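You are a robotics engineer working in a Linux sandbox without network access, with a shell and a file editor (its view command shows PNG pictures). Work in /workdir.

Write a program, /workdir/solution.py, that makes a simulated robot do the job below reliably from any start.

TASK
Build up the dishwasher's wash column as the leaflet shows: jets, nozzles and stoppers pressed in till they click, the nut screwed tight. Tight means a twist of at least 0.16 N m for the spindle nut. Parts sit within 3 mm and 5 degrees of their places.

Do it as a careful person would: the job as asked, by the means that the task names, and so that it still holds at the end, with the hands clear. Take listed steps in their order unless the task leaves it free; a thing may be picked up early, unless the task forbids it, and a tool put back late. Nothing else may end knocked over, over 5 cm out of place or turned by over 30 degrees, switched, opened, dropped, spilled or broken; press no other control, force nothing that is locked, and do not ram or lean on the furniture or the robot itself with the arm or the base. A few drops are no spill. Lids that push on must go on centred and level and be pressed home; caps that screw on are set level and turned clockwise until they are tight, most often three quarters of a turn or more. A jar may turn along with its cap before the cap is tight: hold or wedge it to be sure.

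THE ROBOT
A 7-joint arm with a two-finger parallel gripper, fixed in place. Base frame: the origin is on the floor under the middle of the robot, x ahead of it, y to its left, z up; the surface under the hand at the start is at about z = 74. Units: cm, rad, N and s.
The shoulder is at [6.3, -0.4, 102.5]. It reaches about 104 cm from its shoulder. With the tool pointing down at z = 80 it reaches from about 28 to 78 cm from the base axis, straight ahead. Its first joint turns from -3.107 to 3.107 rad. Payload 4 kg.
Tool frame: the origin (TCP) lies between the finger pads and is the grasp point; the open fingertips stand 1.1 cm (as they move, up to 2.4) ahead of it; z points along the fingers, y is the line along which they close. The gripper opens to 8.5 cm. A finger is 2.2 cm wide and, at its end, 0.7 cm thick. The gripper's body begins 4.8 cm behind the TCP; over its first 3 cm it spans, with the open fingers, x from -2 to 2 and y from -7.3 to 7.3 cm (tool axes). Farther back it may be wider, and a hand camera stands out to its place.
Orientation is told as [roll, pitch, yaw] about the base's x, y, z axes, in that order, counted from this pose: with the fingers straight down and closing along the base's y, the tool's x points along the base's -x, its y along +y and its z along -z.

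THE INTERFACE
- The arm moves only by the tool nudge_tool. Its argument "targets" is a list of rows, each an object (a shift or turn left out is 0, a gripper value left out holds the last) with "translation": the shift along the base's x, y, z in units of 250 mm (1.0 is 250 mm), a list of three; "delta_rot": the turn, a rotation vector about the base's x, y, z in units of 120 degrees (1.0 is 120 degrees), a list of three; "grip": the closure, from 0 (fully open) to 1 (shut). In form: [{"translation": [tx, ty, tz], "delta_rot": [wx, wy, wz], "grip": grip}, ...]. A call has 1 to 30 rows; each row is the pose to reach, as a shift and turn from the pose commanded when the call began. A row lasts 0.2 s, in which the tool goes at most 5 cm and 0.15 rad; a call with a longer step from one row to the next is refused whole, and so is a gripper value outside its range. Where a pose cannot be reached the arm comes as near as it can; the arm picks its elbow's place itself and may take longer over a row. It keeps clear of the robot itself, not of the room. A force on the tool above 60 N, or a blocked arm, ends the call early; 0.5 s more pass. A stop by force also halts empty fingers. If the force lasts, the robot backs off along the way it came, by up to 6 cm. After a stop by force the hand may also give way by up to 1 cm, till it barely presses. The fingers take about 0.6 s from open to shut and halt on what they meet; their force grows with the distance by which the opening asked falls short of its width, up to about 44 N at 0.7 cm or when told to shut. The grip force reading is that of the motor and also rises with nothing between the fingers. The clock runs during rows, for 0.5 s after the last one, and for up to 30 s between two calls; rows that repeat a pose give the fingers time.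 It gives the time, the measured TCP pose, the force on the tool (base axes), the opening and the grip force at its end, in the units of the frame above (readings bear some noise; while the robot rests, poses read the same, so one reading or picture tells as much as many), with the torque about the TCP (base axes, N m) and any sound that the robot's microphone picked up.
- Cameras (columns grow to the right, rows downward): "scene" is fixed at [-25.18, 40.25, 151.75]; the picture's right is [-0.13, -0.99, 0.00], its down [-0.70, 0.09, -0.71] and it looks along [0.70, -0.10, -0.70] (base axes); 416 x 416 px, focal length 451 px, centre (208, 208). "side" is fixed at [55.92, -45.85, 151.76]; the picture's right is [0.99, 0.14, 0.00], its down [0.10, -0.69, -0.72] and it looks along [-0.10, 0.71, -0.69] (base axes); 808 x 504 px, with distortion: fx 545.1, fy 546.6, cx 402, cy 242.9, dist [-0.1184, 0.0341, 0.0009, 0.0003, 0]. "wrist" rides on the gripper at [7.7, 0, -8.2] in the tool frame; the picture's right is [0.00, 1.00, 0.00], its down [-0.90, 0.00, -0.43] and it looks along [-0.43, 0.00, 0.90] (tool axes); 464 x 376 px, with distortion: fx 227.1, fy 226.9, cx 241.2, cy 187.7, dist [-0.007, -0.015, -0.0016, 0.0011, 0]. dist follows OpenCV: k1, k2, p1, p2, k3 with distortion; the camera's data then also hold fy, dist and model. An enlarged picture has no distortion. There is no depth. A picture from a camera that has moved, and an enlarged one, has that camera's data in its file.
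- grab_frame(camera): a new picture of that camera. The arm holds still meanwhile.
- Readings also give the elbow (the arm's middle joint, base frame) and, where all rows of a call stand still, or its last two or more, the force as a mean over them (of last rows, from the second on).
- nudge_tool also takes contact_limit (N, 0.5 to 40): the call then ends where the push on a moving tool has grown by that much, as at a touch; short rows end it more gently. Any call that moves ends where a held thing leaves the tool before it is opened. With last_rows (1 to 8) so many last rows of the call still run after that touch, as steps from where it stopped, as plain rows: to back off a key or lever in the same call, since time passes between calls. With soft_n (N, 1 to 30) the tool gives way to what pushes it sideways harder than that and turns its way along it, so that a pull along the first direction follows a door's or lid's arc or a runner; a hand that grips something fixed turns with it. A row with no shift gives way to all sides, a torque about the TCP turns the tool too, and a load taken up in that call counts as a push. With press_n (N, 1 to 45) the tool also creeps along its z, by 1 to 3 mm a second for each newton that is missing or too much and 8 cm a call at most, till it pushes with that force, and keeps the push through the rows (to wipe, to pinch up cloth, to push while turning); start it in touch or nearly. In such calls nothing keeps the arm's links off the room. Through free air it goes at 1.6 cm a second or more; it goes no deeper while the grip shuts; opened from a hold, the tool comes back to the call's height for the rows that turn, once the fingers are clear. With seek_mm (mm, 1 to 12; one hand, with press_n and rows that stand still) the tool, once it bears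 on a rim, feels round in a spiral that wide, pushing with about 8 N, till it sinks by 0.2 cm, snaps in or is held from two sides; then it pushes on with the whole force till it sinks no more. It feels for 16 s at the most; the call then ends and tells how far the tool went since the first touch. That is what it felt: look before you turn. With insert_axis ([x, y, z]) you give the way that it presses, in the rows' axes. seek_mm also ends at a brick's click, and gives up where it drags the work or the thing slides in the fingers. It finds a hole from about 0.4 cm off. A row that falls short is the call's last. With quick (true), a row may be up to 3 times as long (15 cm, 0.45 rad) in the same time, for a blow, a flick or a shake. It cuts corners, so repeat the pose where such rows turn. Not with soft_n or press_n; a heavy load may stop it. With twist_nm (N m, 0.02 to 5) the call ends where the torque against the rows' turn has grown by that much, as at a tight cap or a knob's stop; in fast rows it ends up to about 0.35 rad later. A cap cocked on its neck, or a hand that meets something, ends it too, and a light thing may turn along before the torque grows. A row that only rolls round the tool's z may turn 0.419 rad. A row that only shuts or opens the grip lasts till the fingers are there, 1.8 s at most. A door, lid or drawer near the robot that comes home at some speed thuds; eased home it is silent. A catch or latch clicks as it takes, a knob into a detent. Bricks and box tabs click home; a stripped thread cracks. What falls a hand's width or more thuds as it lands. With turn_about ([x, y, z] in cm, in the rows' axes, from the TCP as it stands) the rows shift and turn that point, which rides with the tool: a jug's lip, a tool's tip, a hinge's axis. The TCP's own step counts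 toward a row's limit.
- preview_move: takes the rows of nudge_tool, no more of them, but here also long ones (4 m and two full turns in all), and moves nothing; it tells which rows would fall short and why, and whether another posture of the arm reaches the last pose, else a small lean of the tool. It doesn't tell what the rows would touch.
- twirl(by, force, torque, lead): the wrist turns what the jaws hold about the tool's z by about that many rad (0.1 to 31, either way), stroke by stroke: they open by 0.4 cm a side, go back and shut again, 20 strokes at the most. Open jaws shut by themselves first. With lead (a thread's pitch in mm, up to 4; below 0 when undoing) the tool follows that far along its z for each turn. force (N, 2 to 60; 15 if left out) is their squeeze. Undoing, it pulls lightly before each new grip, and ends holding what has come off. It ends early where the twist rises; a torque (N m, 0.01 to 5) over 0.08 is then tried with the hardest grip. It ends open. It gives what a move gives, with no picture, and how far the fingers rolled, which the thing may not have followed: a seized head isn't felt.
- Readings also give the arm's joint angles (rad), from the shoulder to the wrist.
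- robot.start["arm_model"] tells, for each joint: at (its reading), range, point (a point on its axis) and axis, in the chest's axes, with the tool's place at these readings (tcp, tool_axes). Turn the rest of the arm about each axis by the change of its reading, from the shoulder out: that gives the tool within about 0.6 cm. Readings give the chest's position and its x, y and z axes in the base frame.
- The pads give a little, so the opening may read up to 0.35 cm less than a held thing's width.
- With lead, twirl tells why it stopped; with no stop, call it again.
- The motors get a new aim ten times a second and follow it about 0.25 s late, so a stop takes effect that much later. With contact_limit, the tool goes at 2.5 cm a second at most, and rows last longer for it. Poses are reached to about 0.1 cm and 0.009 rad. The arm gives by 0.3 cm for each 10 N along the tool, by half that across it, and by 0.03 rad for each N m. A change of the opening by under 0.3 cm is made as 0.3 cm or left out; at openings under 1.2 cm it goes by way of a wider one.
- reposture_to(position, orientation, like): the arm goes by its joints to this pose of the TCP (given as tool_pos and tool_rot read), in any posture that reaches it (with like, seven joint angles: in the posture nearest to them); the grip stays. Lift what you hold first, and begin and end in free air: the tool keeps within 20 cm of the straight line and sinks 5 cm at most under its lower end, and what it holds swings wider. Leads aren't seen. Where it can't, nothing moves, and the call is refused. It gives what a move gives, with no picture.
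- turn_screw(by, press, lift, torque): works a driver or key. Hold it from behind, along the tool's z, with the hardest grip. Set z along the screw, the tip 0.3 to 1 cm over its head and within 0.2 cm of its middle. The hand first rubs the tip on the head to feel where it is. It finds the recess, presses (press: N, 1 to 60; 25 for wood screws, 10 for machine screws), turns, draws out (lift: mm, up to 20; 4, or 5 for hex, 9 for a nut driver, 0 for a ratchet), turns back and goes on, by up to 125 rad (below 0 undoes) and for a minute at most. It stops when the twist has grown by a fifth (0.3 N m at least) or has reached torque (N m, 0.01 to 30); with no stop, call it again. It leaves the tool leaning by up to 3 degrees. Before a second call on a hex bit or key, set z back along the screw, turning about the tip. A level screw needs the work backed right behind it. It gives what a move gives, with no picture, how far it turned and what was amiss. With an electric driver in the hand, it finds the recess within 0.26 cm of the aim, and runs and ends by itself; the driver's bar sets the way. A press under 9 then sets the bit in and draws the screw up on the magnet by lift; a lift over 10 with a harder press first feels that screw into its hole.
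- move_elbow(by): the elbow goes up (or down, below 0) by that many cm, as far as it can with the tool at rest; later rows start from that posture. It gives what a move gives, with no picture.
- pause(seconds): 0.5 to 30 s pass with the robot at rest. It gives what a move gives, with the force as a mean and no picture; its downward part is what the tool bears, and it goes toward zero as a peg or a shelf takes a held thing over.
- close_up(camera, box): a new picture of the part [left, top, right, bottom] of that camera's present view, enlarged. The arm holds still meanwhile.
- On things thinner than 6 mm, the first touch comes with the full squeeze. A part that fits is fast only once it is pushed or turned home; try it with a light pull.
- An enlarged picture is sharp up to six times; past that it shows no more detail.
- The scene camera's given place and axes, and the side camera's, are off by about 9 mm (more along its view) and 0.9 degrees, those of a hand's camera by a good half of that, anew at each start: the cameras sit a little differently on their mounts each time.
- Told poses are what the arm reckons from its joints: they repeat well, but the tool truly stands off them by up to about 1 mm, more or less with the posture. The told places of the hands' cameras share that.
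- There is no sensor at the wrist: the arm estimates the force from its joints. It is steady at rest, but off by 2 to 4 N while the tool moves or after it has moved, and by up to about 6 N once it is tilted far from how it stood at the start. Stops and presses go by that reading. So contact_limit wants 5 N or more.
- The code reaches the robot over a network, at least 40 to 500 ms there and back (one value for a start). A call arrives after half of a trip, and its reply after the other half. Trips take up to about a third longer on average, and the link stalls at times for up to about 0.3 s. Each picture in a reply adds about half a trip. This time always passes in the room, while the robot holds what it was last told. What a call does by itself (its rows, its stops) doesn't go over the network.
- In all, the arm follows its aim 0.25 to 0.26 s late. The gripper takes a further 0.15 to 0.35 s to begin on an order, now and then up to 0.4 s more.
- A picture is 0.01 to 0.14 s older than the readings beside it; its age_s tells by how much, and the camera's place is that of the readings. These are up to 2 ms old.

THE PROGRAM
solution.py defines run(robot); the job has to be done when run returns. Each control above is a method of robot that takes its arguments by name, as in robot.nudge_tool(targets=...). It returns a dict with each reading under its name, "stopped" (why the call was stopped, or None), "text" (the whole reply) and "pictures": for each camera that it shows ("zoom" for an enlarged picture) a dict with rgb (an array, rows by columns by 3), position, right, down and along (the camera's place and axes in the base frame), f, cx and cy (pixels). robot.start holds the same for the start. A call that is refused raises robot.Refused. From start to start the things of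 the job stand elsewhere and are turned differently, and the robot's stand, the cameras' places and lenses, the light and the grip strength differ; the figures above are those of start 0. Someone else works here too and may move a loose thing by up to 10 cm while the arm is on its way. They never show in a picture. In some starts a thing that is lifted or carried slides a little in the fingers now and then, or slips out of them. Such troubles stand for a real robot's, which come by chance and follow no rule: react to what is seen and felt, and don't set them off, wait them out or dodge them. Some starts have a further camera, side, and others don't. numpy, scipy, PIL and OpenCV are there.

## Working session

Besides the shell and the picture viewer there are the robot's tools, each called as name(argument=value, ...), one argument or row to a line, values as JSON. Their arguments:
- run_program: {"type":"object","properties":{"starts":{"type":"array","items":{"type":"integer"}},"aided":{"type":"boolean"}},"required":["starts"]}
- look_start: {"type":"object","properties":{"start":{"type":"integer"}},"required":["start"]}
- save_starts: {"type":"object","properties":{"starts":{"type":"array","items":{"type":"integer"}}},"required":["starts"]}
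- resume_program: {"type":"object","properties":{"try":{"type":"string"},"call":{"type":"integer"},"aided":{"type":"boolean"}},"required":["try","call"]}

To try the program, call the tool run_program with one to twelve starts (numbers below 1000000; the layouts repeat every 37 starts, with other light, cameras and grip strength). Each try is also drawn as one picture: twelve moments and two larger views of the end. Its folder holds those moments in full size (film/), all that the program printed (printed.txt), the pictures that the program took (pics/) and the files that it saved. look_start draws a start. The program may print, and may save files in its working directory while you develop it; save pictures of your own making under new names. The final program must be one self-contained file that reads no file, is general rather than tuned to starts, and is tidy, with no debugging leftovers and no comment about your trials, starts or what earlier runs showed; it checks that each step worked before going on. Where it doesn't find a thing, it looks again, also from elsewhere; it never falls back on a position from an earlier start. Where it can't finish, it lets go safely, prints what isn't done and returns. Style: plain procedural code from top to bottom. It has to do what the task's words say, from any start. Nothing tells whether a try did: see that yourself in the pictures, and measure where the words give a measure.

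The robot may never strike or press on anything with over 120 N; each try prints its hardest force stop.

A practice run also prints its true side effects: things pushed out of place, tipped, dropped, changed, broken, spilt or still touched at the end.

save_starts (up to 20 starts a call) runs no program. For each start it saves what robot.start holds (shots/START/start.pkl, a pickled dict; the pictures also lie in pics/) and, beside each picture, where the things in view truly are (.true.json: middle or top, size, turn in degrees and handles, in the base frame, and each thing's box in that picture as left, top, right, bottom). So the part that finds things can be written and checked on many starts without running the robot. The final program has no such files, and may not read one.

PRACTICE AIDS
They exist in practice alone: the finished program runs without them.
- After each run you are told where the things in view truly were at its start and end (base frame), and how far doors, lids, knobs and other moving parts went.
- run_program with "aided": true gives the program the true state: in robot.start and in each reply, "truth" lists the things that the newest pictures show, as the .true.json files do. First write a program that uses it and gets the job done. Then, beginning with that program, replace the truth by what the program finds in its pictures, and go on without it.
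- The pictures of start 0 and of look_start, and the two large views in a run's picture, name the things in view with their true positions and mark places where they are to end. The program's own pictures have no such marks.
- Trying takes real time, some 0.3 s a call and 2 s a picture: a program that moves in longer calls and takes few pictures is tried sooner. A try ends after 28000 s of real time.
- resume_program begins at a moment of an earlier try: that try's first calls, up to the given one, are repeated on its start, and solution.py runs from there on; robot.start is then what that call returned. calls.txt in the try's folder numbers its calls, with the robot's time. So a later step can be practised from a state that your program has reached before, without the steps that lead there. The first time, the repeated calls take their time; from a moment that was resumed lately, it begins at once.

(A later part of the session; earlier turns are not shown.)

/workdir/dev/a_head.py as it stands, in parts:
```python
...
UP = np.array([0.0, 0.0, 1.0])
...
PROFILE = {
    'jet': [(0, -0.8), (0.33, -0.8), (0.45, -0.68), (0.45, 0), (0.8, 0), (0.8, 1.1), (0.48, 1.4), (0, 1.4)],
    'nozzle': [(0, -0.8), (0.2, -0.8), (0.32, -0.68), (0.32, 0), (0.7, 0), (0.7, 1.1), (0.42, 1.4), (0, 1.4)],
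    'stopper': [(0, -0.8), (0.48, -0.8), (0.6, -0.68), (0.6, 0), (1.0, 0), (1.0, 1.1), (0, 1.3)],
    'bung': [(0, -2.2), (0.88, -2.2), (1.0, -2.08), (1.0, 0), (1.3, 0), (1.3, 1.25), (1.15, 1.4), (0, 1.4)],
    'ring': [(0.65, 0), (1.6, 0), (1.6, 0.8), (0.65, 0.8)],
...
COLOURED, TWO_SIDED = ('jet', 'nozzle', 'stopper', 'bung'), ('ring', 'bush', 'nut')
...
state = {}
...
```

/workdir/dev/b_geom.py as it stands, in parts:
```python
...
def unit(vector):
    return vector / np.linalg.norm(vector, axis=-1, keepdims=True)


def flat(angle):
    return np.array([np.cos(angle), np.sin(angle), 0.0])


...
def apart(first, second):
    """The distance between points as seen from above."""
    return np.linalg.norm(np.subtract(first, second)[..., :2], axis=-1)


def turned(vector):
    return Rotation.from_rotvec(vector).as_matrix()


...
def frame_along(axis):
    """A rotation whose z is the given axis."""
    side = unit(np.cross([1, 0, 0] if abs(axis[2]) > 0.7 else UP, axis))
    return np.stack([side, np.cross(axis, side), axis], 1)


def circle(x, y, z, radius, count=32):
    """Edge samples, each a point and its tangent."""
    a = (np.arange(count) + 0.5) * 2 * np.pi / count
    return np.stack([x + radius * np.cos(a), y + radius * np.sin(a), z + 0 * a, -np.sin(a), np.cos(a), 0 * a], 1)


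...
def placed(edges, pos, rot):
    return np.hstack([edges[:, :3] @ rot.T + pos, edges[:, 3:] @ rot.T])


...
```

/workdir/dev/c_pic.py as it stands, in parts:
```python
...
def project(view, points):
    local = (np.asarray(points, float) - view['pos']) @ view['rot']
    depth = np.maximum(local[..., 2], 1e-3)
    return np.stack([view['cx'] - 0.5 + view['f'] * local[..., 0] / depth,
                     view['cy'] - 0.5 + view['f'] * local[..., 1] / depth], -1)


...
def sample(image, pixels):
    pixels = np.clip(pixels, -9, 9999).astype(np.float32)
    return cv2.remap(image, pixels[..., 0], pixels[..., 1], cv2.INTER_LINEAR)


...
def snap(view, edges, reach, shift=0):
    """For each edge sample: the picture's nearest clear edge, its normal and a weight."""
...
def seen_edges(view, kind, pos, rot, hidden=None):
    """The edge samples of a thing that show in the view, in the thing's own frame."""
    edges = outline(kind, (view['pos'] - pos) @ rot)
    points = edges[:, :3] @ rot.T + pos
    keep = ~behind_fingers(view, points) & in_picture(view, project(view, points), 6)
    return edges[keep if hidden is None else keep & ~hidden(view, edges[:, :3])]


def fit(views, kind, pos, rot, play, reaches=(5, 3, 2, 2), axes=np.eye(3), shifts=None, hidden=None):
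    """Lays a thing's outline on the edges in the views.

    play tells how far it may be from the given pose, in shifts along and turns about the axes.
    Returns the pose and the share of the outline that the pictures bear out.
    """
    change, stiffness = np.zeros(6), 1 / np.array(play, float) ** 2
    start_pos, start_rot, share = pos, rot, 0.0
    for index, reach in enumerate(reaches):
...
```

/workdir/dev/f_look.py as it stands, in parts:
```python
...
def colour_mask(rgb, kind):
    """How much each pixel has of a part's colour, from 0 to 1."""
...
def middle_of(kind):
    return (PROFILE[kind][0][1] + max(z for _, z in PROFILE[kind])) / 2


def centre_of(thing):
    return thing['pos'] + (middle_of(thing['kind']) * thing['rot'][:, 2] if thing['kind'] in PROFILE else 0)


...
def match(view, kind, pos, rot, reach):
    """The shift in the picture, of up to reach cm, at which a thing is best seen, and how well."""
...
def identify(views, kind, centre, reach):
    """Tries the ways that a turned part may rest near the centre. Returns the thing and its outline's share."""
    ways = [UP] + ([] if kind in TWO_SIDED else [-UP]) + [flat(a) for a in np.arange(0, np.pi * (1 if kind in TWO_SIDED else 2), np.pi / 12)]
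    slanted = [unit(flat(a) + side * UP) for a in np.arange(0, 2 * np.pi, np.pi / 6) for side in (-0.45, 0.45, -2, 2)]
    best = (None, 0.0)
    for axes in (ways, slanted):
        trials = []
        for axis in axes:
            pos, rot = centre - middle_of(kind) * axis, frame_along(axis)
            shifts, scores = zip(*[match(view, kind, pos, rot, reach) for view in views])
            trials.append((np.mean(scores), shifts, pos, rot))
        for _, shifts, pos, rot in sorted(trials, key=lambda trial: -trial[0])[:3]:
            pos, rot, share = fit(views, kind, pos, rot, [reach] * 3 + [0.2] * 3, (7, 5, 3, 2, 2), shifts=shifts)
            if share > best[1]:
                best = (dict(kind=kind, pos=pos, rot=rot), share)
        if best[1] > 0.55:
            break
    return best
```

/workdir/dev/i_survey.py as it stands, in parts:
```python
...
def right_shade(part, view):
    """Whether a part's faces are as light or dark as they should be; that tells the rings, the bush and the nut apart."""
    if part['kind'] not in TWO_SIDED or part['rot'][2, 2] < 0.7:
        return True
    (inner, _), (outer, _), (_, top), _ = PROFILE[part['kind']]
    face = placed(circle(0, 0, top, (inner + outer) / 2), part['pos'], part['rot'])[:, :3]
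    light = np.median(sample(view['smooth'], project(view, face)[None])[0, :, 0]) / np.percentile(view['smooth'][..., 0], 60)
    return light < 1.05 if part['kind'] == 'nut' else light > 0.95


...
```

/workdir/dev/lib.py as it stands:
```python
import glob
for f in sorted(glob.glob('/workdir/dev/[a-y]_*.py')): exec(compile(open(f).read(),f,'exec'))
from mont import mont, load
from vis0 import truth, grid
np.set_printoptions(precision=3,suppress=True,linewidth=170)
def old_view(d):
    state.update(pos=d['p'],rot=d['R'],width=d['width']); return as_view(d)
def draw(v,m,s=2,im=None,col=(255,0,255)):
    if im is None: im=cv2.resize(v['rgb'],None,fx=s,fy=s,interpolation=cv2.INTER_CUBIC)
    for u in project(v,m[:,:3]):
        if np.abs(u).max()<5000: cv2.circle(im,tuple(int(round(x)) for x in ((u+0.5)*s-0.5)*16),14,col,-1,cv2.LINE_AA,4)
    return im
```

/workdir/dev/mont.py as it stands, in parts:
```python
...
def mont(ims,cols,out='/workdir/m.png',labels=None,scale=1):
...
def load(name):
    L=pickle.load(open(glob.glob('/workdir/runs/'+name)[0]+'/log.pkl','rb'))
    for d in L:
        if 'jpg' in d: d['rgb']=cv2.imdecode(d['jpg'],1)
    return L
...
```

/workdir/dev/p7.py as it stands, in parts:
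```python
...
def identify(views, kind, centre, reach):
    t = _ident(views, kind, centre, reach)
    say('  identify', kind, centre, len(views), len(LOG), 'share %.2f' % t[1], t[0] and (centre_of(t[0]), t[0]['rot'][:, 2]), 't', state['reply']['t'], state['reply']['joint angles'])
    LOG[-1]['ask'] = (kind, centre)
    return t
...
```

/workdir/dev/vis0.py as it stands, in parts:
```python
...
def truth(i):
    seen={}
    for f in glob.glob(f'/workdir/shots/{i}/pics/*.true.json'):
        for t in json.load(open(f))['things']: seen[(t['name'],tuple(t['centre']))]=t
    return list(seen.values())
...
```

```bash
cd /workdir; for s in 9 19; do echo == $s; cat runs/011_start$s/out.txt | grep -v elbow | cut -c1-130; done; cd dev; sed -n '/def truth/,/^def /p' vis0.py; ls ../shots/7/pics; python3 -c "
import json
d=json.load(open('/workdir/shots/7/pics/000_scene.true.json'))
print(json.dumps(d)[:1500])"
```

```text
== 9
column 0.7437405 [41.05 29.65 77.  ] 4.817108735504349
True [ 0.44  0.   -0.43  0.01  0.   -0.  ] [40.94 28.77 77.14]
wash arm missing 0
rinse arm missing 0
  identify jet [25.54 53.57 75.24] 2 41 share 0.57 (array([25.32, 53.51, 75.08]), array([ 0.97, -0.22, -0.04])) t 117.0 [1.011, 0.
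  identify jet [14.14 31.17 75.24] 2 43 share 0.66 (array([14.35, 31.06, 75.1 ]), array([-0.99, -0.16, -0.  ])) t 122.5 [0.958, 0.
  identify jet [31.34 54.97 75.24] 2 45 share 0.70 (array([31.23, 54.8 , 75.92]), array([0.01, 0.03, 1.  ])) t 126.6 [0.981, 0.956
  identify jet [10.34 51.77 75.24] 2 47 share 0.40 (array([10.52, 51.86, 75.42]), array([-0.14,  0.43, -0.89])) t 132.5 [1.223, 0.
jet missing 0
  identify stopper [18.14 65.57 75.24] 2 49 share 0.96 (array([18.23, 65.45, 75.06]), array([-0.03, -0.02,  1.  ])) t 137.1 [1.859
  identify stopper [22.34 68.77 75.24] 2 51 share 0.72 (array([22.34, 68.74, 74.94]), array([-0.02, -0.01,  1.  ])) t 140.6 [1.775
stopper missing 0
  identify bung [63.94 18.77 77.14] 2 53 share 0.51 (array([63.88, 18.83, 76.25]), array([ 0.02, -0.01,  1.  ])) t 149.6 [1.021, 0
bung missing 0
  identify ring [52.54 11.17 74.84] 2 55 share 0.91 (array([52.56, 11.17, 75.02]), array([ 0., -0.,  1.])) t 154.0 [0.222, 0.642, 
  identify ring [19.14 35.57 74.84] 2 57 share 0.74 (array([19.07, 35.53, 75.05]), array([0., 0., 1.])) t 162.2 [0.916, 0.525, -0.
ring missing 0
  identify bush [24.14 40.97 75.24] 2 59 share 0.85 (array([24.31, 40.92, 75.52]), array([0.  , 0.01, 1.  ])) t 166.0 [0.904, 0.63
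bush missing 0
  identify nozzle [62.94 -1.03 75.24] 2 61 share 0.66 (array([62.92, -1.42, 74.99]), array([-0.13,  0.99,  0.  ])) t 172.3 [-0.047
  identify nozzle [52.74  0.37 75.24] 2 63 share 0.67 (array([52.91,  0.17, 75.31]), array([-0.22,  0.98,  0.  ])) t 177.9 [-0.038
  identify nozzle [72.54 20.77 75.24] 2 65 share 0.78 (array([72.43, 20.75, 75.08]), array([ 0.83, -0.56,  0.03])) t 183.8 [0.908,
  identify nozzle [70.54  1.57 75.24] 2 67 share 0.81 (array([70.54,  1.45, 74.86]), array([ 0.85, -0.53, -0.  ])) t 189.9 [0.679,
nozzle missing 0
  identify cup [64.34 28.57 76.14] 2 69 share 0.61 (array([64.36, 28.59, 76.23]), array([ 0.02,  0.02, -1.  ])) t 195.1 [1.035, 0.
  identify cup [33.54 49.57 76.14] 2 71 share 0.57 (array([33.57, 49.49, 76.17]), array([ 0.01, -0.02,  1.  ])) t 199.8 [0.85, 0.8
cup missing 0
  identify nut [56.14 15.97 75.19] 2 73 share 0.75 (array([56.12, 15.87, 75.31]), array([ 0.03, -0.01,  1.  ])) t 205.4 [0.169, 0.
nut missing 0
t 205.4
== 19
column 0.7192804 [ 49.96 -22.78  77.  ] 4.6774823953448035
True [-0.28 -0.05 -0.93  0.01  0.01  0.01] [ 49.47 -22.95  77.12]
wash arm missing 0
rinse arm missing 0
  identify jet [32.87  2.45 75.22] 2 41 share 0.82 (array([32.93,  2.37, 75.22]), array([ 0.86,  0.51, -0.01])) t 140.8 [0.281, 0.
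  identify jet [45.47 16.85 75.22] 2 43 share 0.78 (array([45.64, 16.74, 75.05]), array([-0.86,  0.5 , -0.01])) t 145.1 [0.447, 0.
  identify jet [58.67 17.45 75.22] 2 45 share 0.75 (array([58.5 , 17.46, 75.04]), array([ 1.  , -0.09, -0.02])) t 150.4 [0.429, 0.
  identify jet [60.67 -0.75 75.22] 2 47 share 0.87 (array([60.57, -0.58, 75.45]), array([ 0.47, -0.88, -0.01])) t 155.7 [0.131, 0.
jet missing 0
  identify stopper [52.27 -1.55 75.22] 2 49 share 0.88 (array([52.35, -1.41, 75.59]), array([ 0.05, -0.  ,  1.  ])) t 161.8 [0.164
  identify stopper [62.07  4.45 75.22] 2 51 share 0.85 (array([61.98,  4.5 , 75.7 ]), array([ 0.04, -0.03,  1.  ])) t 167.8 [0.243
stopper missing 0
  identify bung [ 56.47 -47.15  77.12] 2 53 share 0.48 (array([ 56.54, -47.12,  76.44]), array([-0.01, -0.01,  1.  ])) t 181.2 [-0
bung missing 0
  identify ring [36.47 -4.55 74.82] 2 55 share 0.85 (array([36.51, -4.44, 75.05]), array([-0.01,  0.  ,  1.  ])) t 189.4 [-0.421, 
  identify ring [ 33.47 -41.15  74.82] 2 57 share 0.87 (array([ 33.47, -41.12,  75.01]), array([ 0.01, -0.  ,  1.  ])) t 195.6 [-1
ring missing 0
  identify bush [ 39.27 -21.15  75.22] 2 59 share 0.83 (array([ 39.19, -21.11,  75.02]), array([-0.01,  0.01,  1.  ])) t 202.4 [-0
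bush missing 0
  identify nozzle [ 38.27 -51.35  75.22] 2 61 share 0.78 (array([ 38.56, -51.45,  75.25]), array([-0.91,  0.42, -0.02])) t 208.5 [
  identify nozzle [ 48.47 -50.35  75.22] 2 63 share 0.76 (array([ 48.4 , -50.11,  75.35]), array([ 0.8 , -0.6 ,  0.02])) t 213.3 [
  identify nozzle [ 30.07 -50.15  75.22] 2 65 share 0.83 (array([ 30.06, -49.99,  74.9 ]), array([ 0.09, -1.  ,  0.01])) t 218.9 [
  identify nozzle [ 45.07 -65.75  75.22] 2 67 share 0.76 (array([ 45.37, -65.99,  75.01]), array([-0.68,  0.74, -0.01])) t 227.0 [
nozzle missing 0
  identify cup [ 59.47 -41.55  76.12] 2 69 share 0.61 (array([ 59.58, -41.35,  76.21]), array([-0.01,  0.02, -1.  ])) t 233.9 [-0.
  identify cup [57.47 -5.15 76.12] 2 71 share 0.77 (array([57.52, -5.03, 76.34]), array([0., 0., 1.])) t 241.2 [-0.052, 0.651, 0.1
cup missing 0
  identify nut [ 44.07 -39.95  75.17] 2 73 share 0.71 (array([ 44.22, -39.83,  75.29]), array([0., 0., 1.])) t 248.7 [-0.675, 0.74
nut missing 0
t 248.7
def truth(i):
    seen={}
    for f in glob.glob(f'/workdir/shots/{i}/pics/*.true.json'):
        for t in json.load(open(f))['things']: seen[(t['name'],tuple(t['centre']))]=t
    return list(seen.values())
def grid(im,ppc,step=1):
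000_scene.json
000_scene.png
000_scene.true.json
000_side.json
000_side.png
000_side.true.json
000_wrist.json
000_wrist.png
000_wrist.true.json
{"time_s": 0.0, "things": [{"name": "wash column", "centre": [51.0, 30.4, 81.1], "size": [20.0, 14.0, 14.3], "yaw": -38.0, "tilt": 0, "foot_top_z": [74.0, 88.3], "box": [171, 169, 255, 253]}, {"name": "filter cup", "centre": [45.5, 51.7, 76.1], "size": [4.3, 4.3, 3.4], "yaw": 155.0, "tilt": 0, "foot_top_z": [74.4, 77.8], "box": [120, 235, 142, 259]}, {"name": "filter cup", "centre": [73.3, 30.0, 76.1], "size": [4.3, 4.3, 3.4], "yaw": -107.0, "tilt": 0, "foot_top_z": [74.4, 77.8], "box": [182, 143, 199, 162]}, {"name": "drain bung", "centre": [76.4, 22.6, 76.2], "size": [2.6, 2.6, 3.6], "yaw": -45.0, "tilt": 0, "foot_top_z": [74.4, 78.0], "box": [208, 133, 217, 148]}, {"name": "slip ring", "centre": [32.0, 36.3, 74.8], "size": [3.2, 3.0, 0.8], "yaw": 134.0, "tilt": 0, "foot_top_z": [74.4, 75.2], "box": [209, 275, 224, 290]}, {"name": "slip ring", "centre": [55.7, 7.6, 74.8], "size": [3.2, 3.0, 0.8], "yaw": -98.0, "tilt": 0, "foot_top_z": [74.4, 75.2], "box": [286, 176, 299, 186]}, {"name": "spacer bush", "centre": [42.6, 41.0, 74.8], "size": [2.4, 2.3, 1.6], "yaw": 103.0, "tilt": 0, "foot_top_z": [74.0, 75.6], "box": [176, 243, 187, 256]}, {"name": "wash arm", "centre": [27.9, 54.8, 76.5], "size": [32.0, 3.0, 2.6], "yaw": 45.0, "tilt": 0, "foot_top_z": [75.2, 77.8], "box": [61, 280, 210, 365]}, {"name": "rinse arm", "centre": [73.2, 9.5, 76.2], "size": [29.0, 2.2, 2.0], "yaw": 45.0, "tilt": 0, "foot_top_z": [75.2, 77.2], "box": [213, 123, 311, 159]}, {"name": "wash jet", "cent
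```

```bash
cd /workdir/dev; cat > t16.py <<'E'
from lib import *
ims=[];lab=[]
for s,idx in ((7,[41,42]),(9,[45,46]),(8,[57,58,59,60]),(8,[47,48]),(9,[39,40])):
    L=load(f'011_start{s}')
    for i in idx: ims.append(L[i]['rgb']); lab.append(f'{s} {i} {L[i]["tag"]}')
mont(ims,4,labels=lab,scale=0.7)
for s in (7,8,9):
    for t in truth(s):
        if 'jet' in t['name'] or 'stop' in t['name'] or 'nozz' in t['name']: print(s,t['name'],t['centre'],t['yaw'],t['tilt'])
E
python3 t16.py
```

```text
7 wash jet [29.5, 49.4, 75.5] 145.0 137
7 wash jet [16.6, 50.7, 74.8] 11.0 90
7 wash jet [34.2, 46.6, 75.2] 36.0 90
7 wash jet [30.9, 65.3, 74.8] -54.0 90
7 arm stopper [34.9, 55.5, 75.4] 77.0 0
7 arm stopper [41.7, 58.7, 75.6] -45.0 0
7 rinse nozzle [62.0, 11.8, 75.1] 177.0 90
8 wash jet [8.0, 45.9, 74.8] -65.0 90
8 wash jet [21.2, 40.0, 75.2] 59.0 90
8 wash jet [22.3, 64.8, 75.1] 136.0 180
8 wash jet [17.3, 64.9, 74.8] -12.0 90
8 arm stopper [30.2, 59.2, 75.4] 48.0 90
8 arm stopper [37.1, 65.1, 75.4] 141.0 0
8 rinse nozzle [63.9, 12.2, 75.1] 154.0 90
9 wash jet [10.3, 51.8, 75.1] 122.0 136
9 wash jet [14.2, 31.2, 74.8] -81.0 90
9 wash jet [31.1, 54.9, 75.7] 148.0 0
9 wash jet [25.3, 53.7, 75.2] 109.0 90
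9 arm stopper [18.1, 65.5, 75.0] 40.0 0
9 arm stopper [22.3, 68.7, 75.0] 50.0 0
9 rinse nozzle [52.9, 0.3, 75.1] -167.0 90
```

View /workdir/m.png

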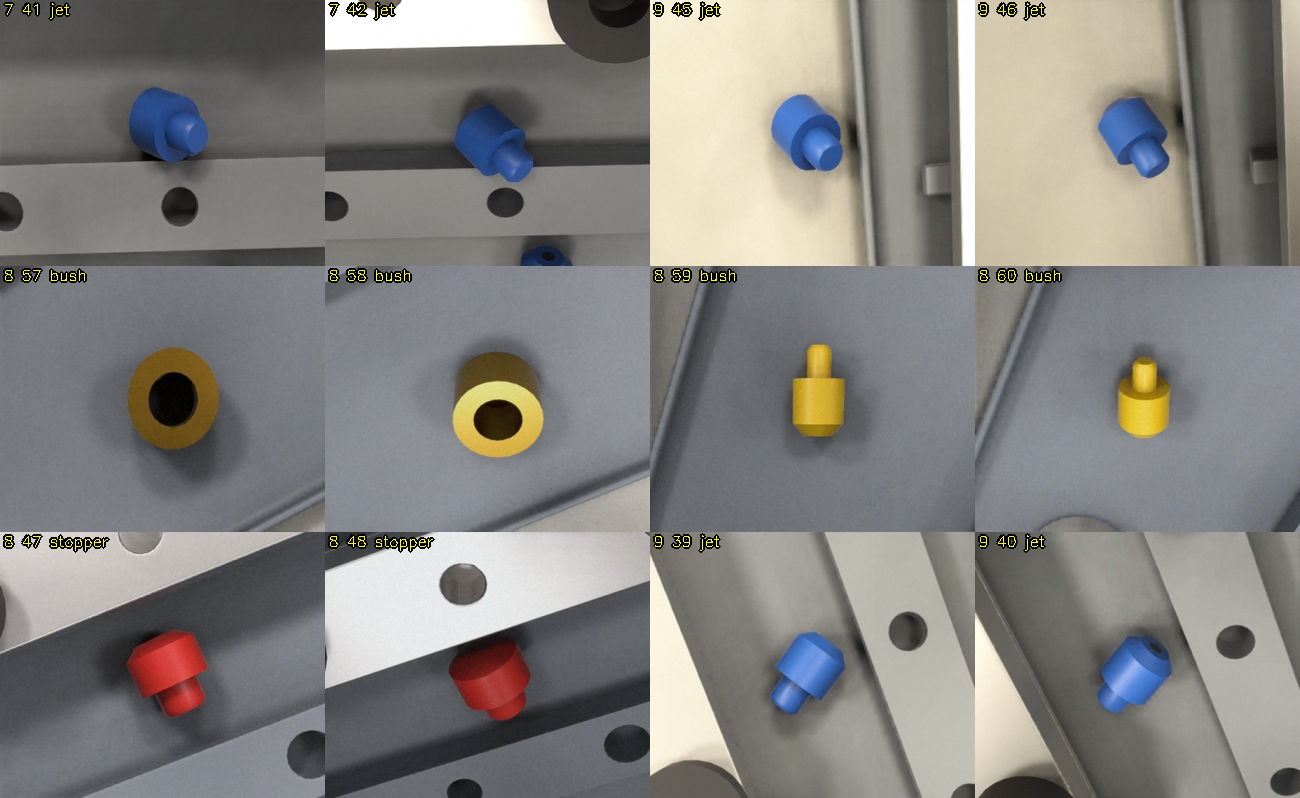

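```bash
cd /workdir/dev; cat > t17.py <<'E'
from lib import *
state.update({'camera error':np.zeros(6)})
def views_of(L,i):
    out=[]
    for d in L[i-1:i+1]:
        v=dict(d); v['smooth']=cv2.GaussianBlur(d['rgb'].astype(np.float32),(0,0),1.0); out.append(v)
    return out
if __name__=='__main__':
    ims=[]
    for s,i in ((8,48),(8,60),(9,40),(8,52),(0,40),(19,68)):
        L=load(f'011_start{s}'); vs=views_of(L,i); kind,c=L[i]['ask']
        if (s,i)==(8,60): kind='nozzle'
        p,sh=identify(vs,kind,c,1.8)
        print(kind,sh,p['rot'][:,2])
        for v in vs:
            im=draw(v,placed(seen_edges(v,kind,p['pos'],p['rot']),p['pos'],p['rot']),2,col=(255,255,255))
            u=(project(v,centre_of(p))*2).astype(int); ims.append(im[max(u[1]-165,0):u[1]+165,max(u[0]-165,0):u[0]+165])
    mont(ims,4)
E
python3 t17.py
```

```text
stopper 0.59837544 [-0.741  0.67   0.042]
nozzle 0.7409106 [-0.399 -0.917 -0.014]
jet 0.5711226 [ 0.975 -0.218 -0.043]
bung 0.585969 [-0.004  0.001  1.   ]
jet 0.799878 [ 0.455 -0.89  -0.026]
cup 0.61879927 [-0.005  0.015 -1.   ]
```

View /workdir/m.png

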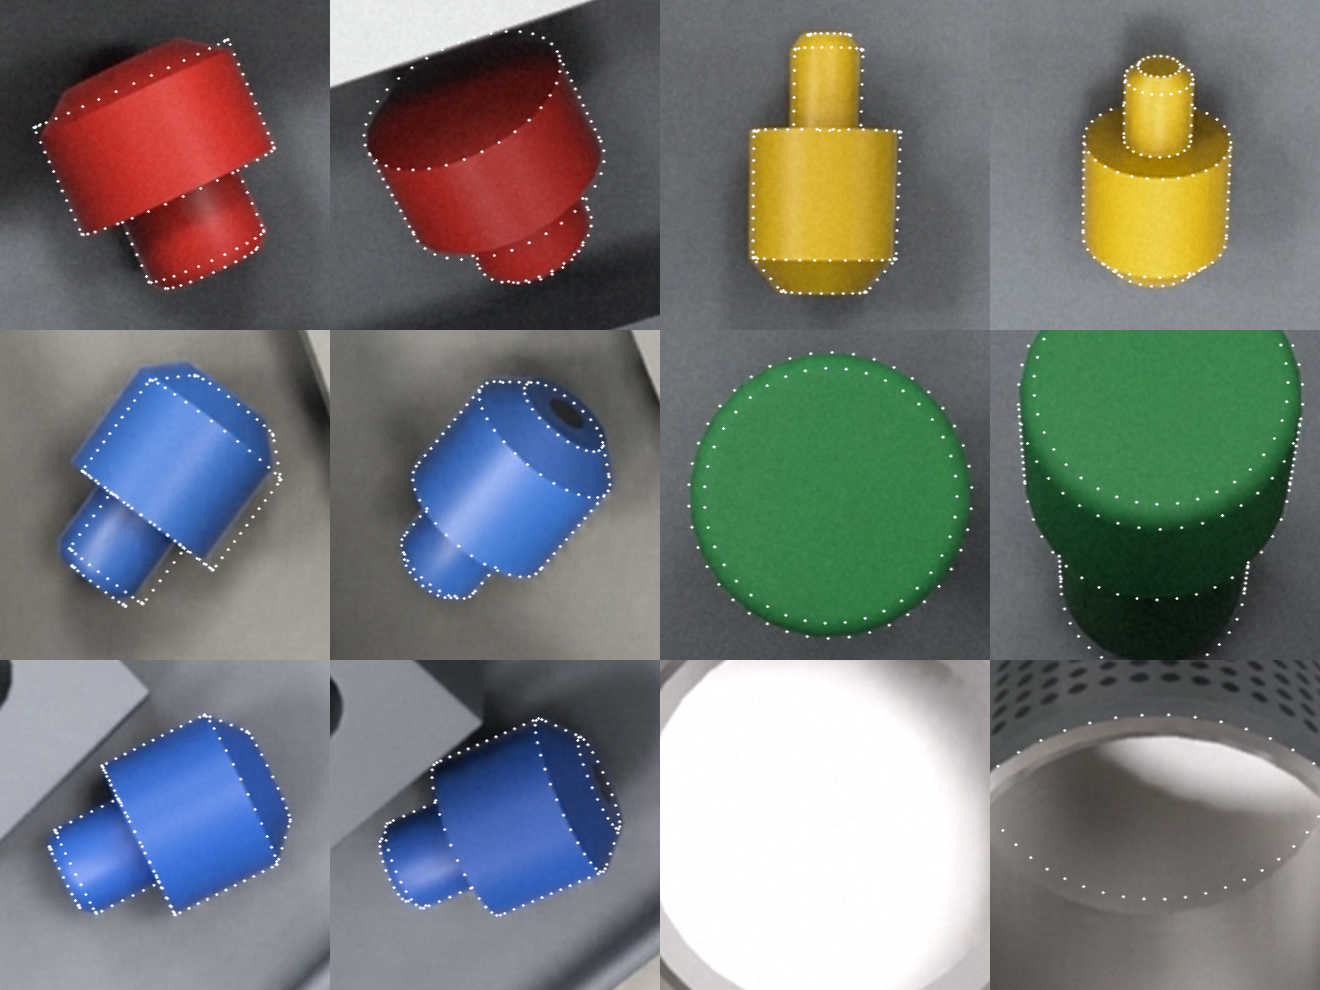

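```bash
cd /workdir/dev; cat > t16.py <<'E'
from lib import *
ims=[];lab=[]
for s,idx in ((19,[67,68,69,70]),(0,[67,68,69,70]),(9,[67,68,71,72])):
    L=load(f'011_start{s}')
    for i in idx: ims.append(L[i]['rgb']); lab.append(f'{s} {i} {L[i]["tag"]}')
mont(ims,4,labels=lab,scale=0.7)
for s in range(20):
    print(s,[(t['name'][-4:],t['tilt'],t['centre'][2]) for t in truth(s) if any(k in t['name'] for k in ('cup','bung','ring','bush','wash arm','rinse arm'))])
E
python3 t16.py
```

```text
0 [(' cup', 0, 76.1), (' cup', 0, 76.1), ('bung', 0, 76.2), ('ring', 0, 74.8), ('ring', 0, 74.8), ('bush', 0, 75.2), (' arm', 0, 76.5), (' arm', 2, 76.2)]
1 [(' cup', 0, 76.1), (' cup', 0, 76.1), ('bung', 0, 76.2), ('ring', 0, 74.8), ('ring', 0, 74.8), ('bush', 0, 75.2), (' arm', 0, 76.5), (' arm', 6, 76.1)]
2 [(' cup', 0, 76.1), (' cup', 0, 76.1), ('bung', 0, 76.2), ('ring', 0, 74.8), ('ring', 0, 74.8), ('bush', 0, 74.8), (' arm', 0, 76.5), (' arm', 0, 76.2)]
3 [(' cup', 0, 76.1), (' cup', 0, 76.1), ('bung', 0, 76.2), ('ring', 0, 74.8), ('ring', 0, 74.8), ('bush', 0, 75.2), (' arm', 0, 76.5), (' arm', 0, 76.2)]
4 [(' cup', 0, 76.1), (' cup', 0, 76.1), ('bung', 0, 76.2), ('ring', 0, 74.8), ('ring', 0, 74.8), ('bush', 0, 75.2), (' arm', 2, 76.4), (' arm', 0, 76.2)]
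5 [(' cup', 0, 75.7), (' cup', 0, 76.1), ('bung', 0, 76.2), ('ring', 0, 74.8), ('ring', 0, 74.8), ('bush', 0, 75.2), (' arm', 0, 76.4), (' arm', 0, 76.2)]
6 [(' cup', 0, 76.1), (' cup', 0, 76.1), ('bung', 0, 76.2), ('ring', 0, 74.8), ('ring', 0, 74.4), ('bush', 0, 74.8), (' arm', 0, 76.5), (' arm', 0, 76.2)]
7 [(' cup', 0, 76.1), (' cup', 0, 76.1), ('bung', 0, 76.2), ('ring', 0, 74.8), ('ring', 0, 74.8), ('bush', 0, 74.8), (' arm', 0, 76.5), (' arm', 0, 76.2)]
8 [(' cup', 0, 76.1), (' cup', 0, 76.1), ('bung', 0, 76.2), ('ring', 0, 74.8), ('ring', 0, 74.8), ('bush', 0, 75.2), (' arm', 0, 76.5), (' arm', 0, 76.2)]
9 [(' cup', 0, 76.1), (' cup', 0, 76.1), ('bung', 0, 76.2), ('ring', 0, 74.8), ('ring', 0, 74.8), ('bush', 0, 75.2), (' arm', 0, 76.5), (' arm', 0, 76.2)]
10 [(' cup', 0, 76.1), (' cup', 0, 76.1), ('bung', 0, 76.2), ('ring', 0, 74.8), ('ring', 0, 74.8), ('bush', 0, 75.2), (' arm', 0, 76.5), (' arm', 0, 76.2)]
11 [(' cup', 0, 76.1), (' cup', 0, 76.1), ('bung', 0, 76.2), ('ring', 0, 74.8), ('ring', 0, 74.8), ('bush', 0, 75.2), (' arm', 0, 76.5), (' arm', 0, 76.2)]
12 [(' cup', 0, 76.1), (' cup', 0, 75.7), ('bung', 0, 76.2), ('ring', 0, 74.8), ('ring', 0, 74.8), ('bush', 0, 75.2), (' arm', 0, 76.5), (' arm', 0, 76.2)]
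13 [(' cup', 0, 76.1), (' cup', 0, 76.1), ('bung', 0, 76.2), ('ring', 0, 74.8), ('ring', 0, 74.8), ('bush', 0, 74.8), (' arm', 0, 76.5), (' arm', 0, 76.2)]
14 [(' cup', 0, 76.1), (' cup', 0, 76.1), ('bung', 0, 76.2), ('ring', 0, 74.8), ('ring', 0, 74.4), ('bush', 0, 75.2), (' arm', 0, 76.5), (' arm', 0, 76.2)]
15 [(' cup', 0, 76.1), (' cup', 0, 76.1), ('bung', 0, 76.2), ('ring', 0, 74.8), ('ring', 0, 74.8), ('bush', 0, 75.2), (' arm', 0, 76.5), (' arm', 0, 76.2)]
16 [(' cup', 0, 76.1), (' cup', 0, 76.1), ('bung', 0, 76.2), ('ring', 0, 74.8), ('ring', 0, 74.8), ('bush', 0, 75.2), (' arm', 0, 76.5), (' arm', 0, 76.2)]
17 [(' cup', 0, 76.1), (' cup', 0, 76.1), ('bung', 0, 76.2), ('ring', 0, 74.8), ('ring', 0, 74.8), ('bush', 0, 75.2), (' arm', 0, 76.5), (' arm', 0, 76.2)]
18 [(' cup', 0, 76.1), (' cup', 0, 76.1), ('bung', 0, 76.2), ('ring', 0, 74.8), ('ring', 0, 74.8), ('bush', 0, 74.8), (' arm', 0, 76.5), (' arm', 0, 76.0)]
19 [(' cup', 0, 76.1), (' cup', 0, 76.1), ('bung', 0, 76.2), ('ring', 0, 74.8), ('ring', 0, 74.8), ('bush', 0, 74.8), (' arm', 0, 76.5), (' arm', 0, 76.2)]
```

View /workdir/m.png

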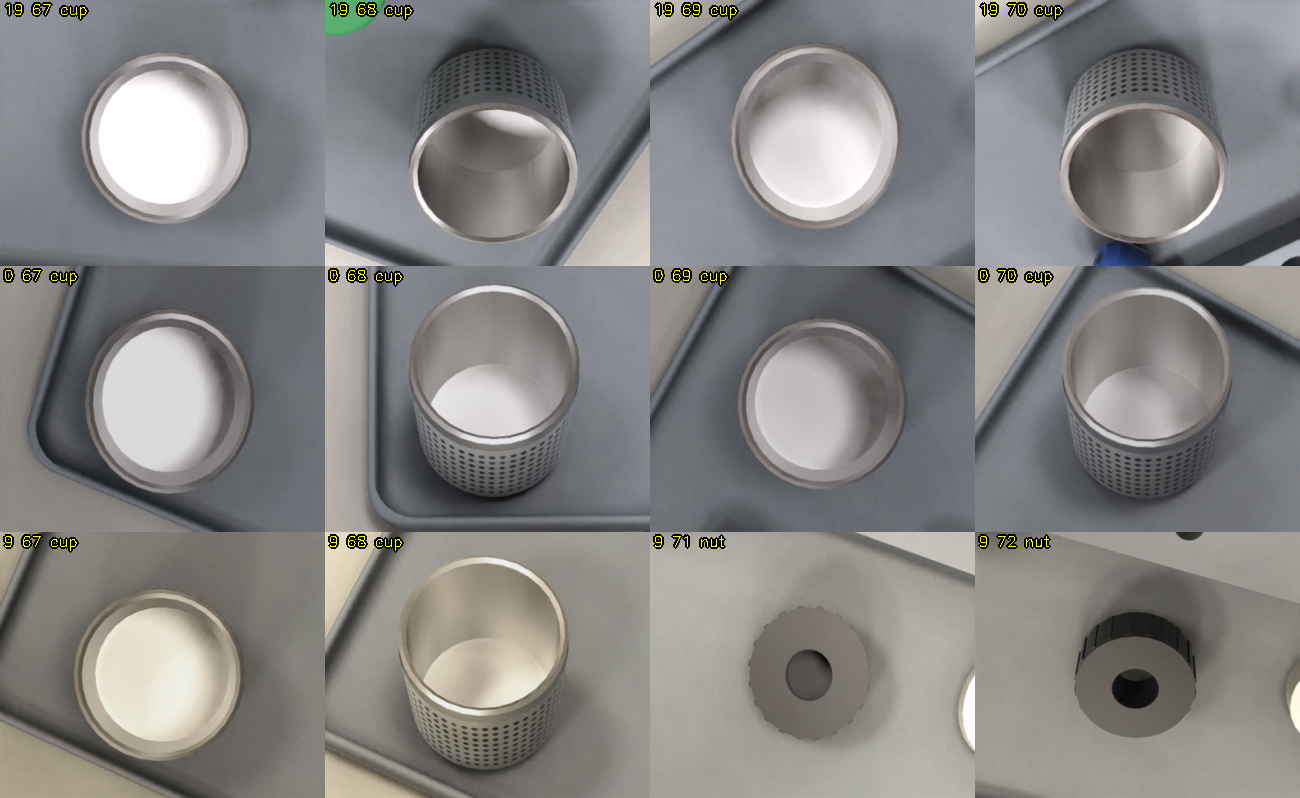

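```bash
cd /workdir/dev; python3 - <<'E'
import re
def sub(f,a,b):
    s=open(f).read(); assert s.count(a)==1,(f,a,s.count(a)); open(f,'w').write(s.replace(a,b))
sub('a_head.py',"(1.0, 0), (1.0, 1.1), (0, 1.3)]","(1.0, 0), (1.0, 1.0), (0.6, 1.3), (0, 1.3)]")
sub('f_look.py',"""    slanted = [unit(flat(a) + side * UP) for a in np.arange(0, 2 * np.pi, np.pi / 6) for side in (-0.45, 0.45, -2, 2)]
    best = (None, 0.0)
    for axes in (ways, slanted):""","""    slanted = [unit(flat(a) + side * UP) for a in np.arange(0, 2 * np.pi, np.pi / 9) for side in (-2.5, -1, -0.4, 0.4, 1, 2.5)]
    best = (None, 0.0)
    for axes in (ways, slanted):""")
sub('f_look.py',"""(7, 5, 3, 2, 2), shifts=shifts)
""","""(7, 5, 3, 2, 2), shifts=shifts, slack=0.03)
            share -= 0.1 * (1 - rot[2, 2]) * (kind == 'cup')
""")
sub('f_look.py',"if best[1] > 0.55:","if best[1] > 0.62:")
s=open('c_pic.py').read()
i=s.index('def fit(')
s=s[:i]+'''def fit(views, kind, pos, rot, play, reaches=(5, 3, 2, 2), axes=np.eye(3), shifts=None, hidden=None, slack=1e-4):
    """Lays a thing's outline on the edges in the views.

    play tells how far it may be from the given pose, in shifts along and turns about the axes, and
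    slack how far each camera may be off. Returns the pose and the share of the outline that the pictures bear out.
    """
    stiffness = 1 / np.r_[play, [slack] * 2 * len(views)] ** 2
    change, start_pos, start_rot, share = np.zeros(len(stiffness)), pos, rot, 0.0

    def aside(number):
        return views[number]['rot'][:, :2] @ change[6 + 2 * number:8 + 2 * number]

    for index, reach in enumerate(reaches):
        marks = []
        for number, view in enumerate(views):
            edges = seen_edges(view, kind, pos, rot, hidden)
            if len(edges) > 4:
                shift = shifts[number] if shifts and index == 0 else 0
                marks.append((number, edges[:, :3], *snap(view, placed(edges, pos + aside(number), rot), reach, shift)))
        if not marks:
            return pos, rot, 0.0
        for tolerance in (20 * reach if shifts and index == 0 else reach, reach / 2, reach / 3):
            rows, errors = [], []
            for number, points, found, normals, _ in marks:
                view, lever = views[number], points @ rot.T
                pixels = project(view, pos + aside(number) + lever)
                slope = np.stack([((project(view, pos + aside(number) + lever + 0.01 * way) - pixels) * normals).sum(1) * 100 for way in axes.T], 1)
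                rows.append(np.hstack([slope, np.cross(lever @ axes, slope), np.kron(np.eye(len(views))[number], slope @ axes.T @ view['rot'][:, :2])]))
                errors.append(((found - pixels) * normals).sum(1))
            rows, errors, clear = np.vstack(rows), np.concatenate(errors), np.concatenate([m[4] for m in marks])
            weights = 0.3 * clear / (1 + (errors / tolerance) ** 2) ** 2
            change += np.linalg.solve(rows.T @ (weights[:, None] * rows) + np.diag(stiffness), rows.T @ (weights * errors) - stiffness * change)
            pos, rot = start_pos + axes @ change[:3], turned(axes @ change[3:6]) @ start_rot
        share = np.mean(clear * (np.abs(errors) < 1.2))
    return pos, rot, share
'''
open('c_pic.py','w').write(s)
sub('i_survey.py',"""    light = np.median(sample(view['smooth'], project(view, face)[None])[0, :, 0]) / np.percentile(view['smooth'][..., 0], 60)
    return light < 1.05 if part['kind'] == 'nut' else light > 0.95""","""    colour = np.median(sample(view['smooth'], project(view, face)[None])[0], 0)
    light, brass = colour[0] / np.percentile(view['smooth'][..., 0], 60), colour_mask(colour, 'bush') > 0.3
    return {'bush': brass, 'ring': light > 0.95 and not brass, 'nut': light < 1.05 and not brass}[part['kind']]""")
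E
cat > t18.py <<'E'
from t17 import *
import time
for s in (0,7,8,9,19):
    L=load(f'011_start{s}'); T=truth(s); out=[]; t0=time.time()
    for i,d in enumerate(L):
        if 'ask' in d:
            kind,c=d['ask']; vs=views_of(L,i)
            p,sh=identify(vs,kind,c,1.8)
            t=min(T,key=lambda t:apart(t['centre'],c))
            tilt=np.degrees(np.arccos(p['rot'][2,2]))
            ex=''
            if kind in TWO_SIDED:
                if p['rot'][2,2]<0: p.update(pos=p['pos'] + 2 * middle_of(kind) * p['rot'][:, 2], rot=p['rot'] * [1, -1, -1])
                (inner, _), (outer, _), (_, top), _ = PROFILE[kind]
                face = placed(circle(0, 0, top, (inner + outer) / 2), p['pos'], p['rot'])[:, :3]
                col=np.median(sample(vs[0]['smooth'], project(vs[0], face)[None])[0], 0)
                ex=' L%.2f %s'%(col[0]/np.percentile(vs[0]['smooth'][..., 0], 60),right_shade(p,vs[0]))
            out.append('%s %.2f %.0f'%(kind[:3],sh,tilt)+('/%d'%t['tilt'] if apart(t['centre'],c)<1 else '')+ex)
    print(s,'; '.join(out),round(time.time()-t0))
E
python3 t18.py; python3 - <<'E'
import pickle,numpy as np
for s in range(20):
    d=pickle.load(open(f'/workdir/shots/{s}/start.pkl','rb'))
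    print(s,d['tool_pos'],d['tool_rot'],d['joint angles'])
E
```

```text
0 jet 0.82 91/90; jet 0.85 91/90; jet 0.87 90/90; jet 0.95 0/0; sto 0.73 1/0; sto 0.68 0/0; bun 0.59 0/0; rin 0.91 0/0 L1.84 True; rin 0.92 0/0 L1.83 True; bus 0.90 0/0 L1.50 True; noz 0.79 90; noz 0.83 90/90; noz 0.86 90; noz 0.93 0; cup 0.74 0/0; cup 0.73 0/0; nut 0.67 2 L0.74 True 3
7 jet 0.85 90/90; jet 0.75 137/137; jet 0.89 90/90; jet 0.82 90/90; sto 0.65 0/0; sto 0.70 0/0; bun 0.60 0/0; rin 0.92 0/0 L1.67 True; rin 0.93 0/0 L1.88 True; bus 0.95 0/0 L0.98 True; noz 0.85 90/90; noz 0.89 91; noz 0.79 90; noz 0.85 91; cup 0.77 0/0; cup 0.86 0/0; nut 0.81 1 L0.56 True 3
8 jet 0.85 91/90; jet 0.86 90/90; jet 0.83 90/90; jet 0.73 0/180; sto 0.76 90/90; sto 0.68 1/0; bun 0.57 0/0; rin 0.90 1/0 L1.81 True; rin 0.91 0/0 L1.90 True; bus 0.88 0/0 L0.95 True; bus 0.30 88 L0.82 True; noz 0.83 90/90; noz 0.81 90; noz 0.93 0; noz 0.24 88/0; noz 0.21 90/0; cup 0.81 0/0; cup 0.77 1/0; nut 0.77 1 L0.58 True 5
9 jet 0.81 92/90; jet 0.81 90/90; jet 0.88 0/0; jet 0.78 137/136; sto 0.68 0/0; sto 0.68 1/0; bun 0.56 1/0; rin 0.90 0/0 L1.76 True; rin 0.92 0/0 L1.72 True; bus 0.87 0/0 L1.44 True; noz 0.84 90; noz 0.85 90/90; noz 0.82 89; noz 0.86 90; cup 0.73 0/0; cup 0.65 1/0; nut 0.78 2 L0.69 True 3
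19 jet 0.85 91/90; jet 0.79 90/90; jet 0.84 90/90; jet 0.87 91/90; sto 0.68 0/0; sto 0.68 1/0; bun 0.55 1/0; rin 0.92 0/0 L1.74 True; rin 0.91 0/0 L1.72 True; bus 0.84 0/0 L1.15 True; noz 0.78 91; noz 0.82 89; noz 0.82 90/90; noz 0.83 91; cup 0.76 0/0; cup 0.77 0/0; nut 0.72 1 L0.66 True 3
0 [44.42, 31.33, 104.91] [0.0, -0.002, 0.002] [0.663, 0.454, -0.028, 1.26, 0.012, 1.428, 2.452]
1 [22.12, 37.87, 109.73] [0.0, 0.0, 0.0] [1.154, 0.237, -0.014, 1.421, 0.003, 1.484, 1.974]
2 [30.41, 41.7, 99.83] [0.0, 0.0, 0.002] [1.033, 0.452, -0.009, 1.428, 0.005, 1.262, 2.1]
3 [44.01, -13.25, 109.16] [0.002, 0.0, 0.002] [-0.016, 0.22, 0.419, 1.477, -0.091, 1.466, -2.705]
4 [25.18, 38.49, 103.4] [0.0, 0.0, 0.0] [1.08, 0.307, -0.035, 1.531, 0.01, 1.306, 2.026]
5 [25.03, 41.27, 101.76] [0.0, 0.0, 0.0] [1.131, 0.372, -0.005, 1.487, 0.002, 1.283, 2.005]
6 [45.38, 27.33, 104.13] [0.0, 0.002, 0.002] [0.438, 0.435, -0.264, 1.332, 0.112, 1.389, 2.445]
7 [42.72, 11.09, 106.11] [0.002, 0.0, 0.0] [-0.562, 0.412, -1.23, 1.581, 0.391, 1.426, 2.442]
8 [21.59, 40.58, 107.46] [0.002, 0.0, 0.002] [1.187, 0.297, -0.017, 1.41, 0.005, 1.433, 1.937]
9 [54.34, -0.21, 100.56] [0.0, 0.001, 0.0] [-0.531, 0.611, -0.925, 1.389, 0.487, 1.379, 2.745]
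10 [51.57, 16.44, 99.69] [0.002, 0.0, 0.002] [-0.108, 0.567, -0.761, 1.408, 0.393, 1.319, 2.47]
11 [45.28, 8.06, 109.33] [0.0, 0.0, 0.0] [-0.571, 0.414, -1.164, 1.44, 0.379, 1.532, 2.566]
12 [25.36, 38.49, 103.11] [0.0, 0.0, 0.002] [1.1, 0.311, -0.002, 1.534, 0.0, 1.299, 2.04]
13 [29.56, 35.23, 102.27] [0.0, 0.0, 0.002] [0.962, 0.3, -0.023, 1.576, 0.007, 1.265, 2.157]
14 [25.03, 38.55, 106.14] [0.0, 0.0, 0.0] [1.091, 0.291, -0.024, 1.461, 0.007, 1.389, 2.026]
15 [18.35, 42.14, 104.64] [0.0, 0.002, 0.0] [1.279, 0.321, -0.003, 1.47, 0.0, 1.353, 1.859]
16 [55.32, -7.85, 99.17] [0.0, 0.002, 0.002] [0.524, 0.813, 1.398, 1.408, -0.796, 1.56, -2.33]
17 [6.43, 45.54, 101.38] [0.0, 0.0, 0.0] [1.546, 0.377, -0.019, 1.492, 0.007, 1.272, 1.576]
18 [42.61, 17.24, 102.25] [-0.002, -0.002, 0.002] [-0.058, 0.326, -0.668, 1.62, 0.211, 1.267, 2.492]
19 [43.96, -31.9, 105.03] [-0.002, 0.0, 0.0] [-0.49, 0.459, 0.351, 1.267, -0.152, 1.44, -2.316]
```

```bash
cd /workdir/dev; cat > t19.py <<'E'
from t17 import *
ims=[]
for s,i,ax in ((8,46,UP),(8,46,-UP),(0,48,UP),(9,48,UP),(7,52,UP),(7,50,UP)):
    L=load(f'011_start{s}'); vs=views_of(L,i); kind,c=L[i]['ask']
    pos,rot=c-middle_of(kind)*ax,frame_along(ax)
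    shifts,scores=zip(*[match(v,kind,pos,rot,1.8) for v in vs])
    pos,rot,sh=fit(vs,kind,pos,rot,[1.8]*3+[.2]*3,(7,5,3,2,2),shifts=shifts,slack=.03)
    p=dict(kind=kind,pos=pos,rot=rot)
    print(kind,scores,sh,centre_of(p),p['rot'][:,2])
    for v in vs:
        im=draw(v,placed(seen_edges(v,kind,p['pos'],p['rot']),p['pos'],p['rot']),2,col=(255,255,255))
        u=(project(v,centre_of(p))*2).astype(int); ims.append(im[max(u[1]-165,0):u[1]+165,max(u[0]-165,0):u[0]+165])
mont(ims,4)
E
python3 t19.py
```

```text
jet (np.float64(0.8918139860574846), np.float64(0.8114298006604503)) 0.7330909 [22.18  64.843 74.732] [-0.004  0.002  1.   ]
jet (np.float64(0.9278554155242349), np.float64(0.8345595293546589)) 0.6552991 [22.176 64.844 75.245] [-0.002 -0.001 -1.   ]
stopper (np.float64(0.9546718128731267), np.float64(0.9414173078172255)) 0.729437 [36.36  49.279 75.48 ] [-0.009  0.001  1.   ]
stopper (np.float64(0.9274074091235327), np.float64(0.902537745960693)) 0.68119884 [18.203 65.432 75.142] [-0. -0.  1.]
bung (np.float64(0.8905299324440128), np.float64(0.837017916747291)) 0.60313433 [76.422 22.56  76.285] [-0.002  0.003  1.   ]
stopper (np.float64(0.9462233251858281), np.float64(0.954826458041872)) 0.69623303 [41.752 58.651 75.717] [ 0.005 -0.001  1.   ]
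```

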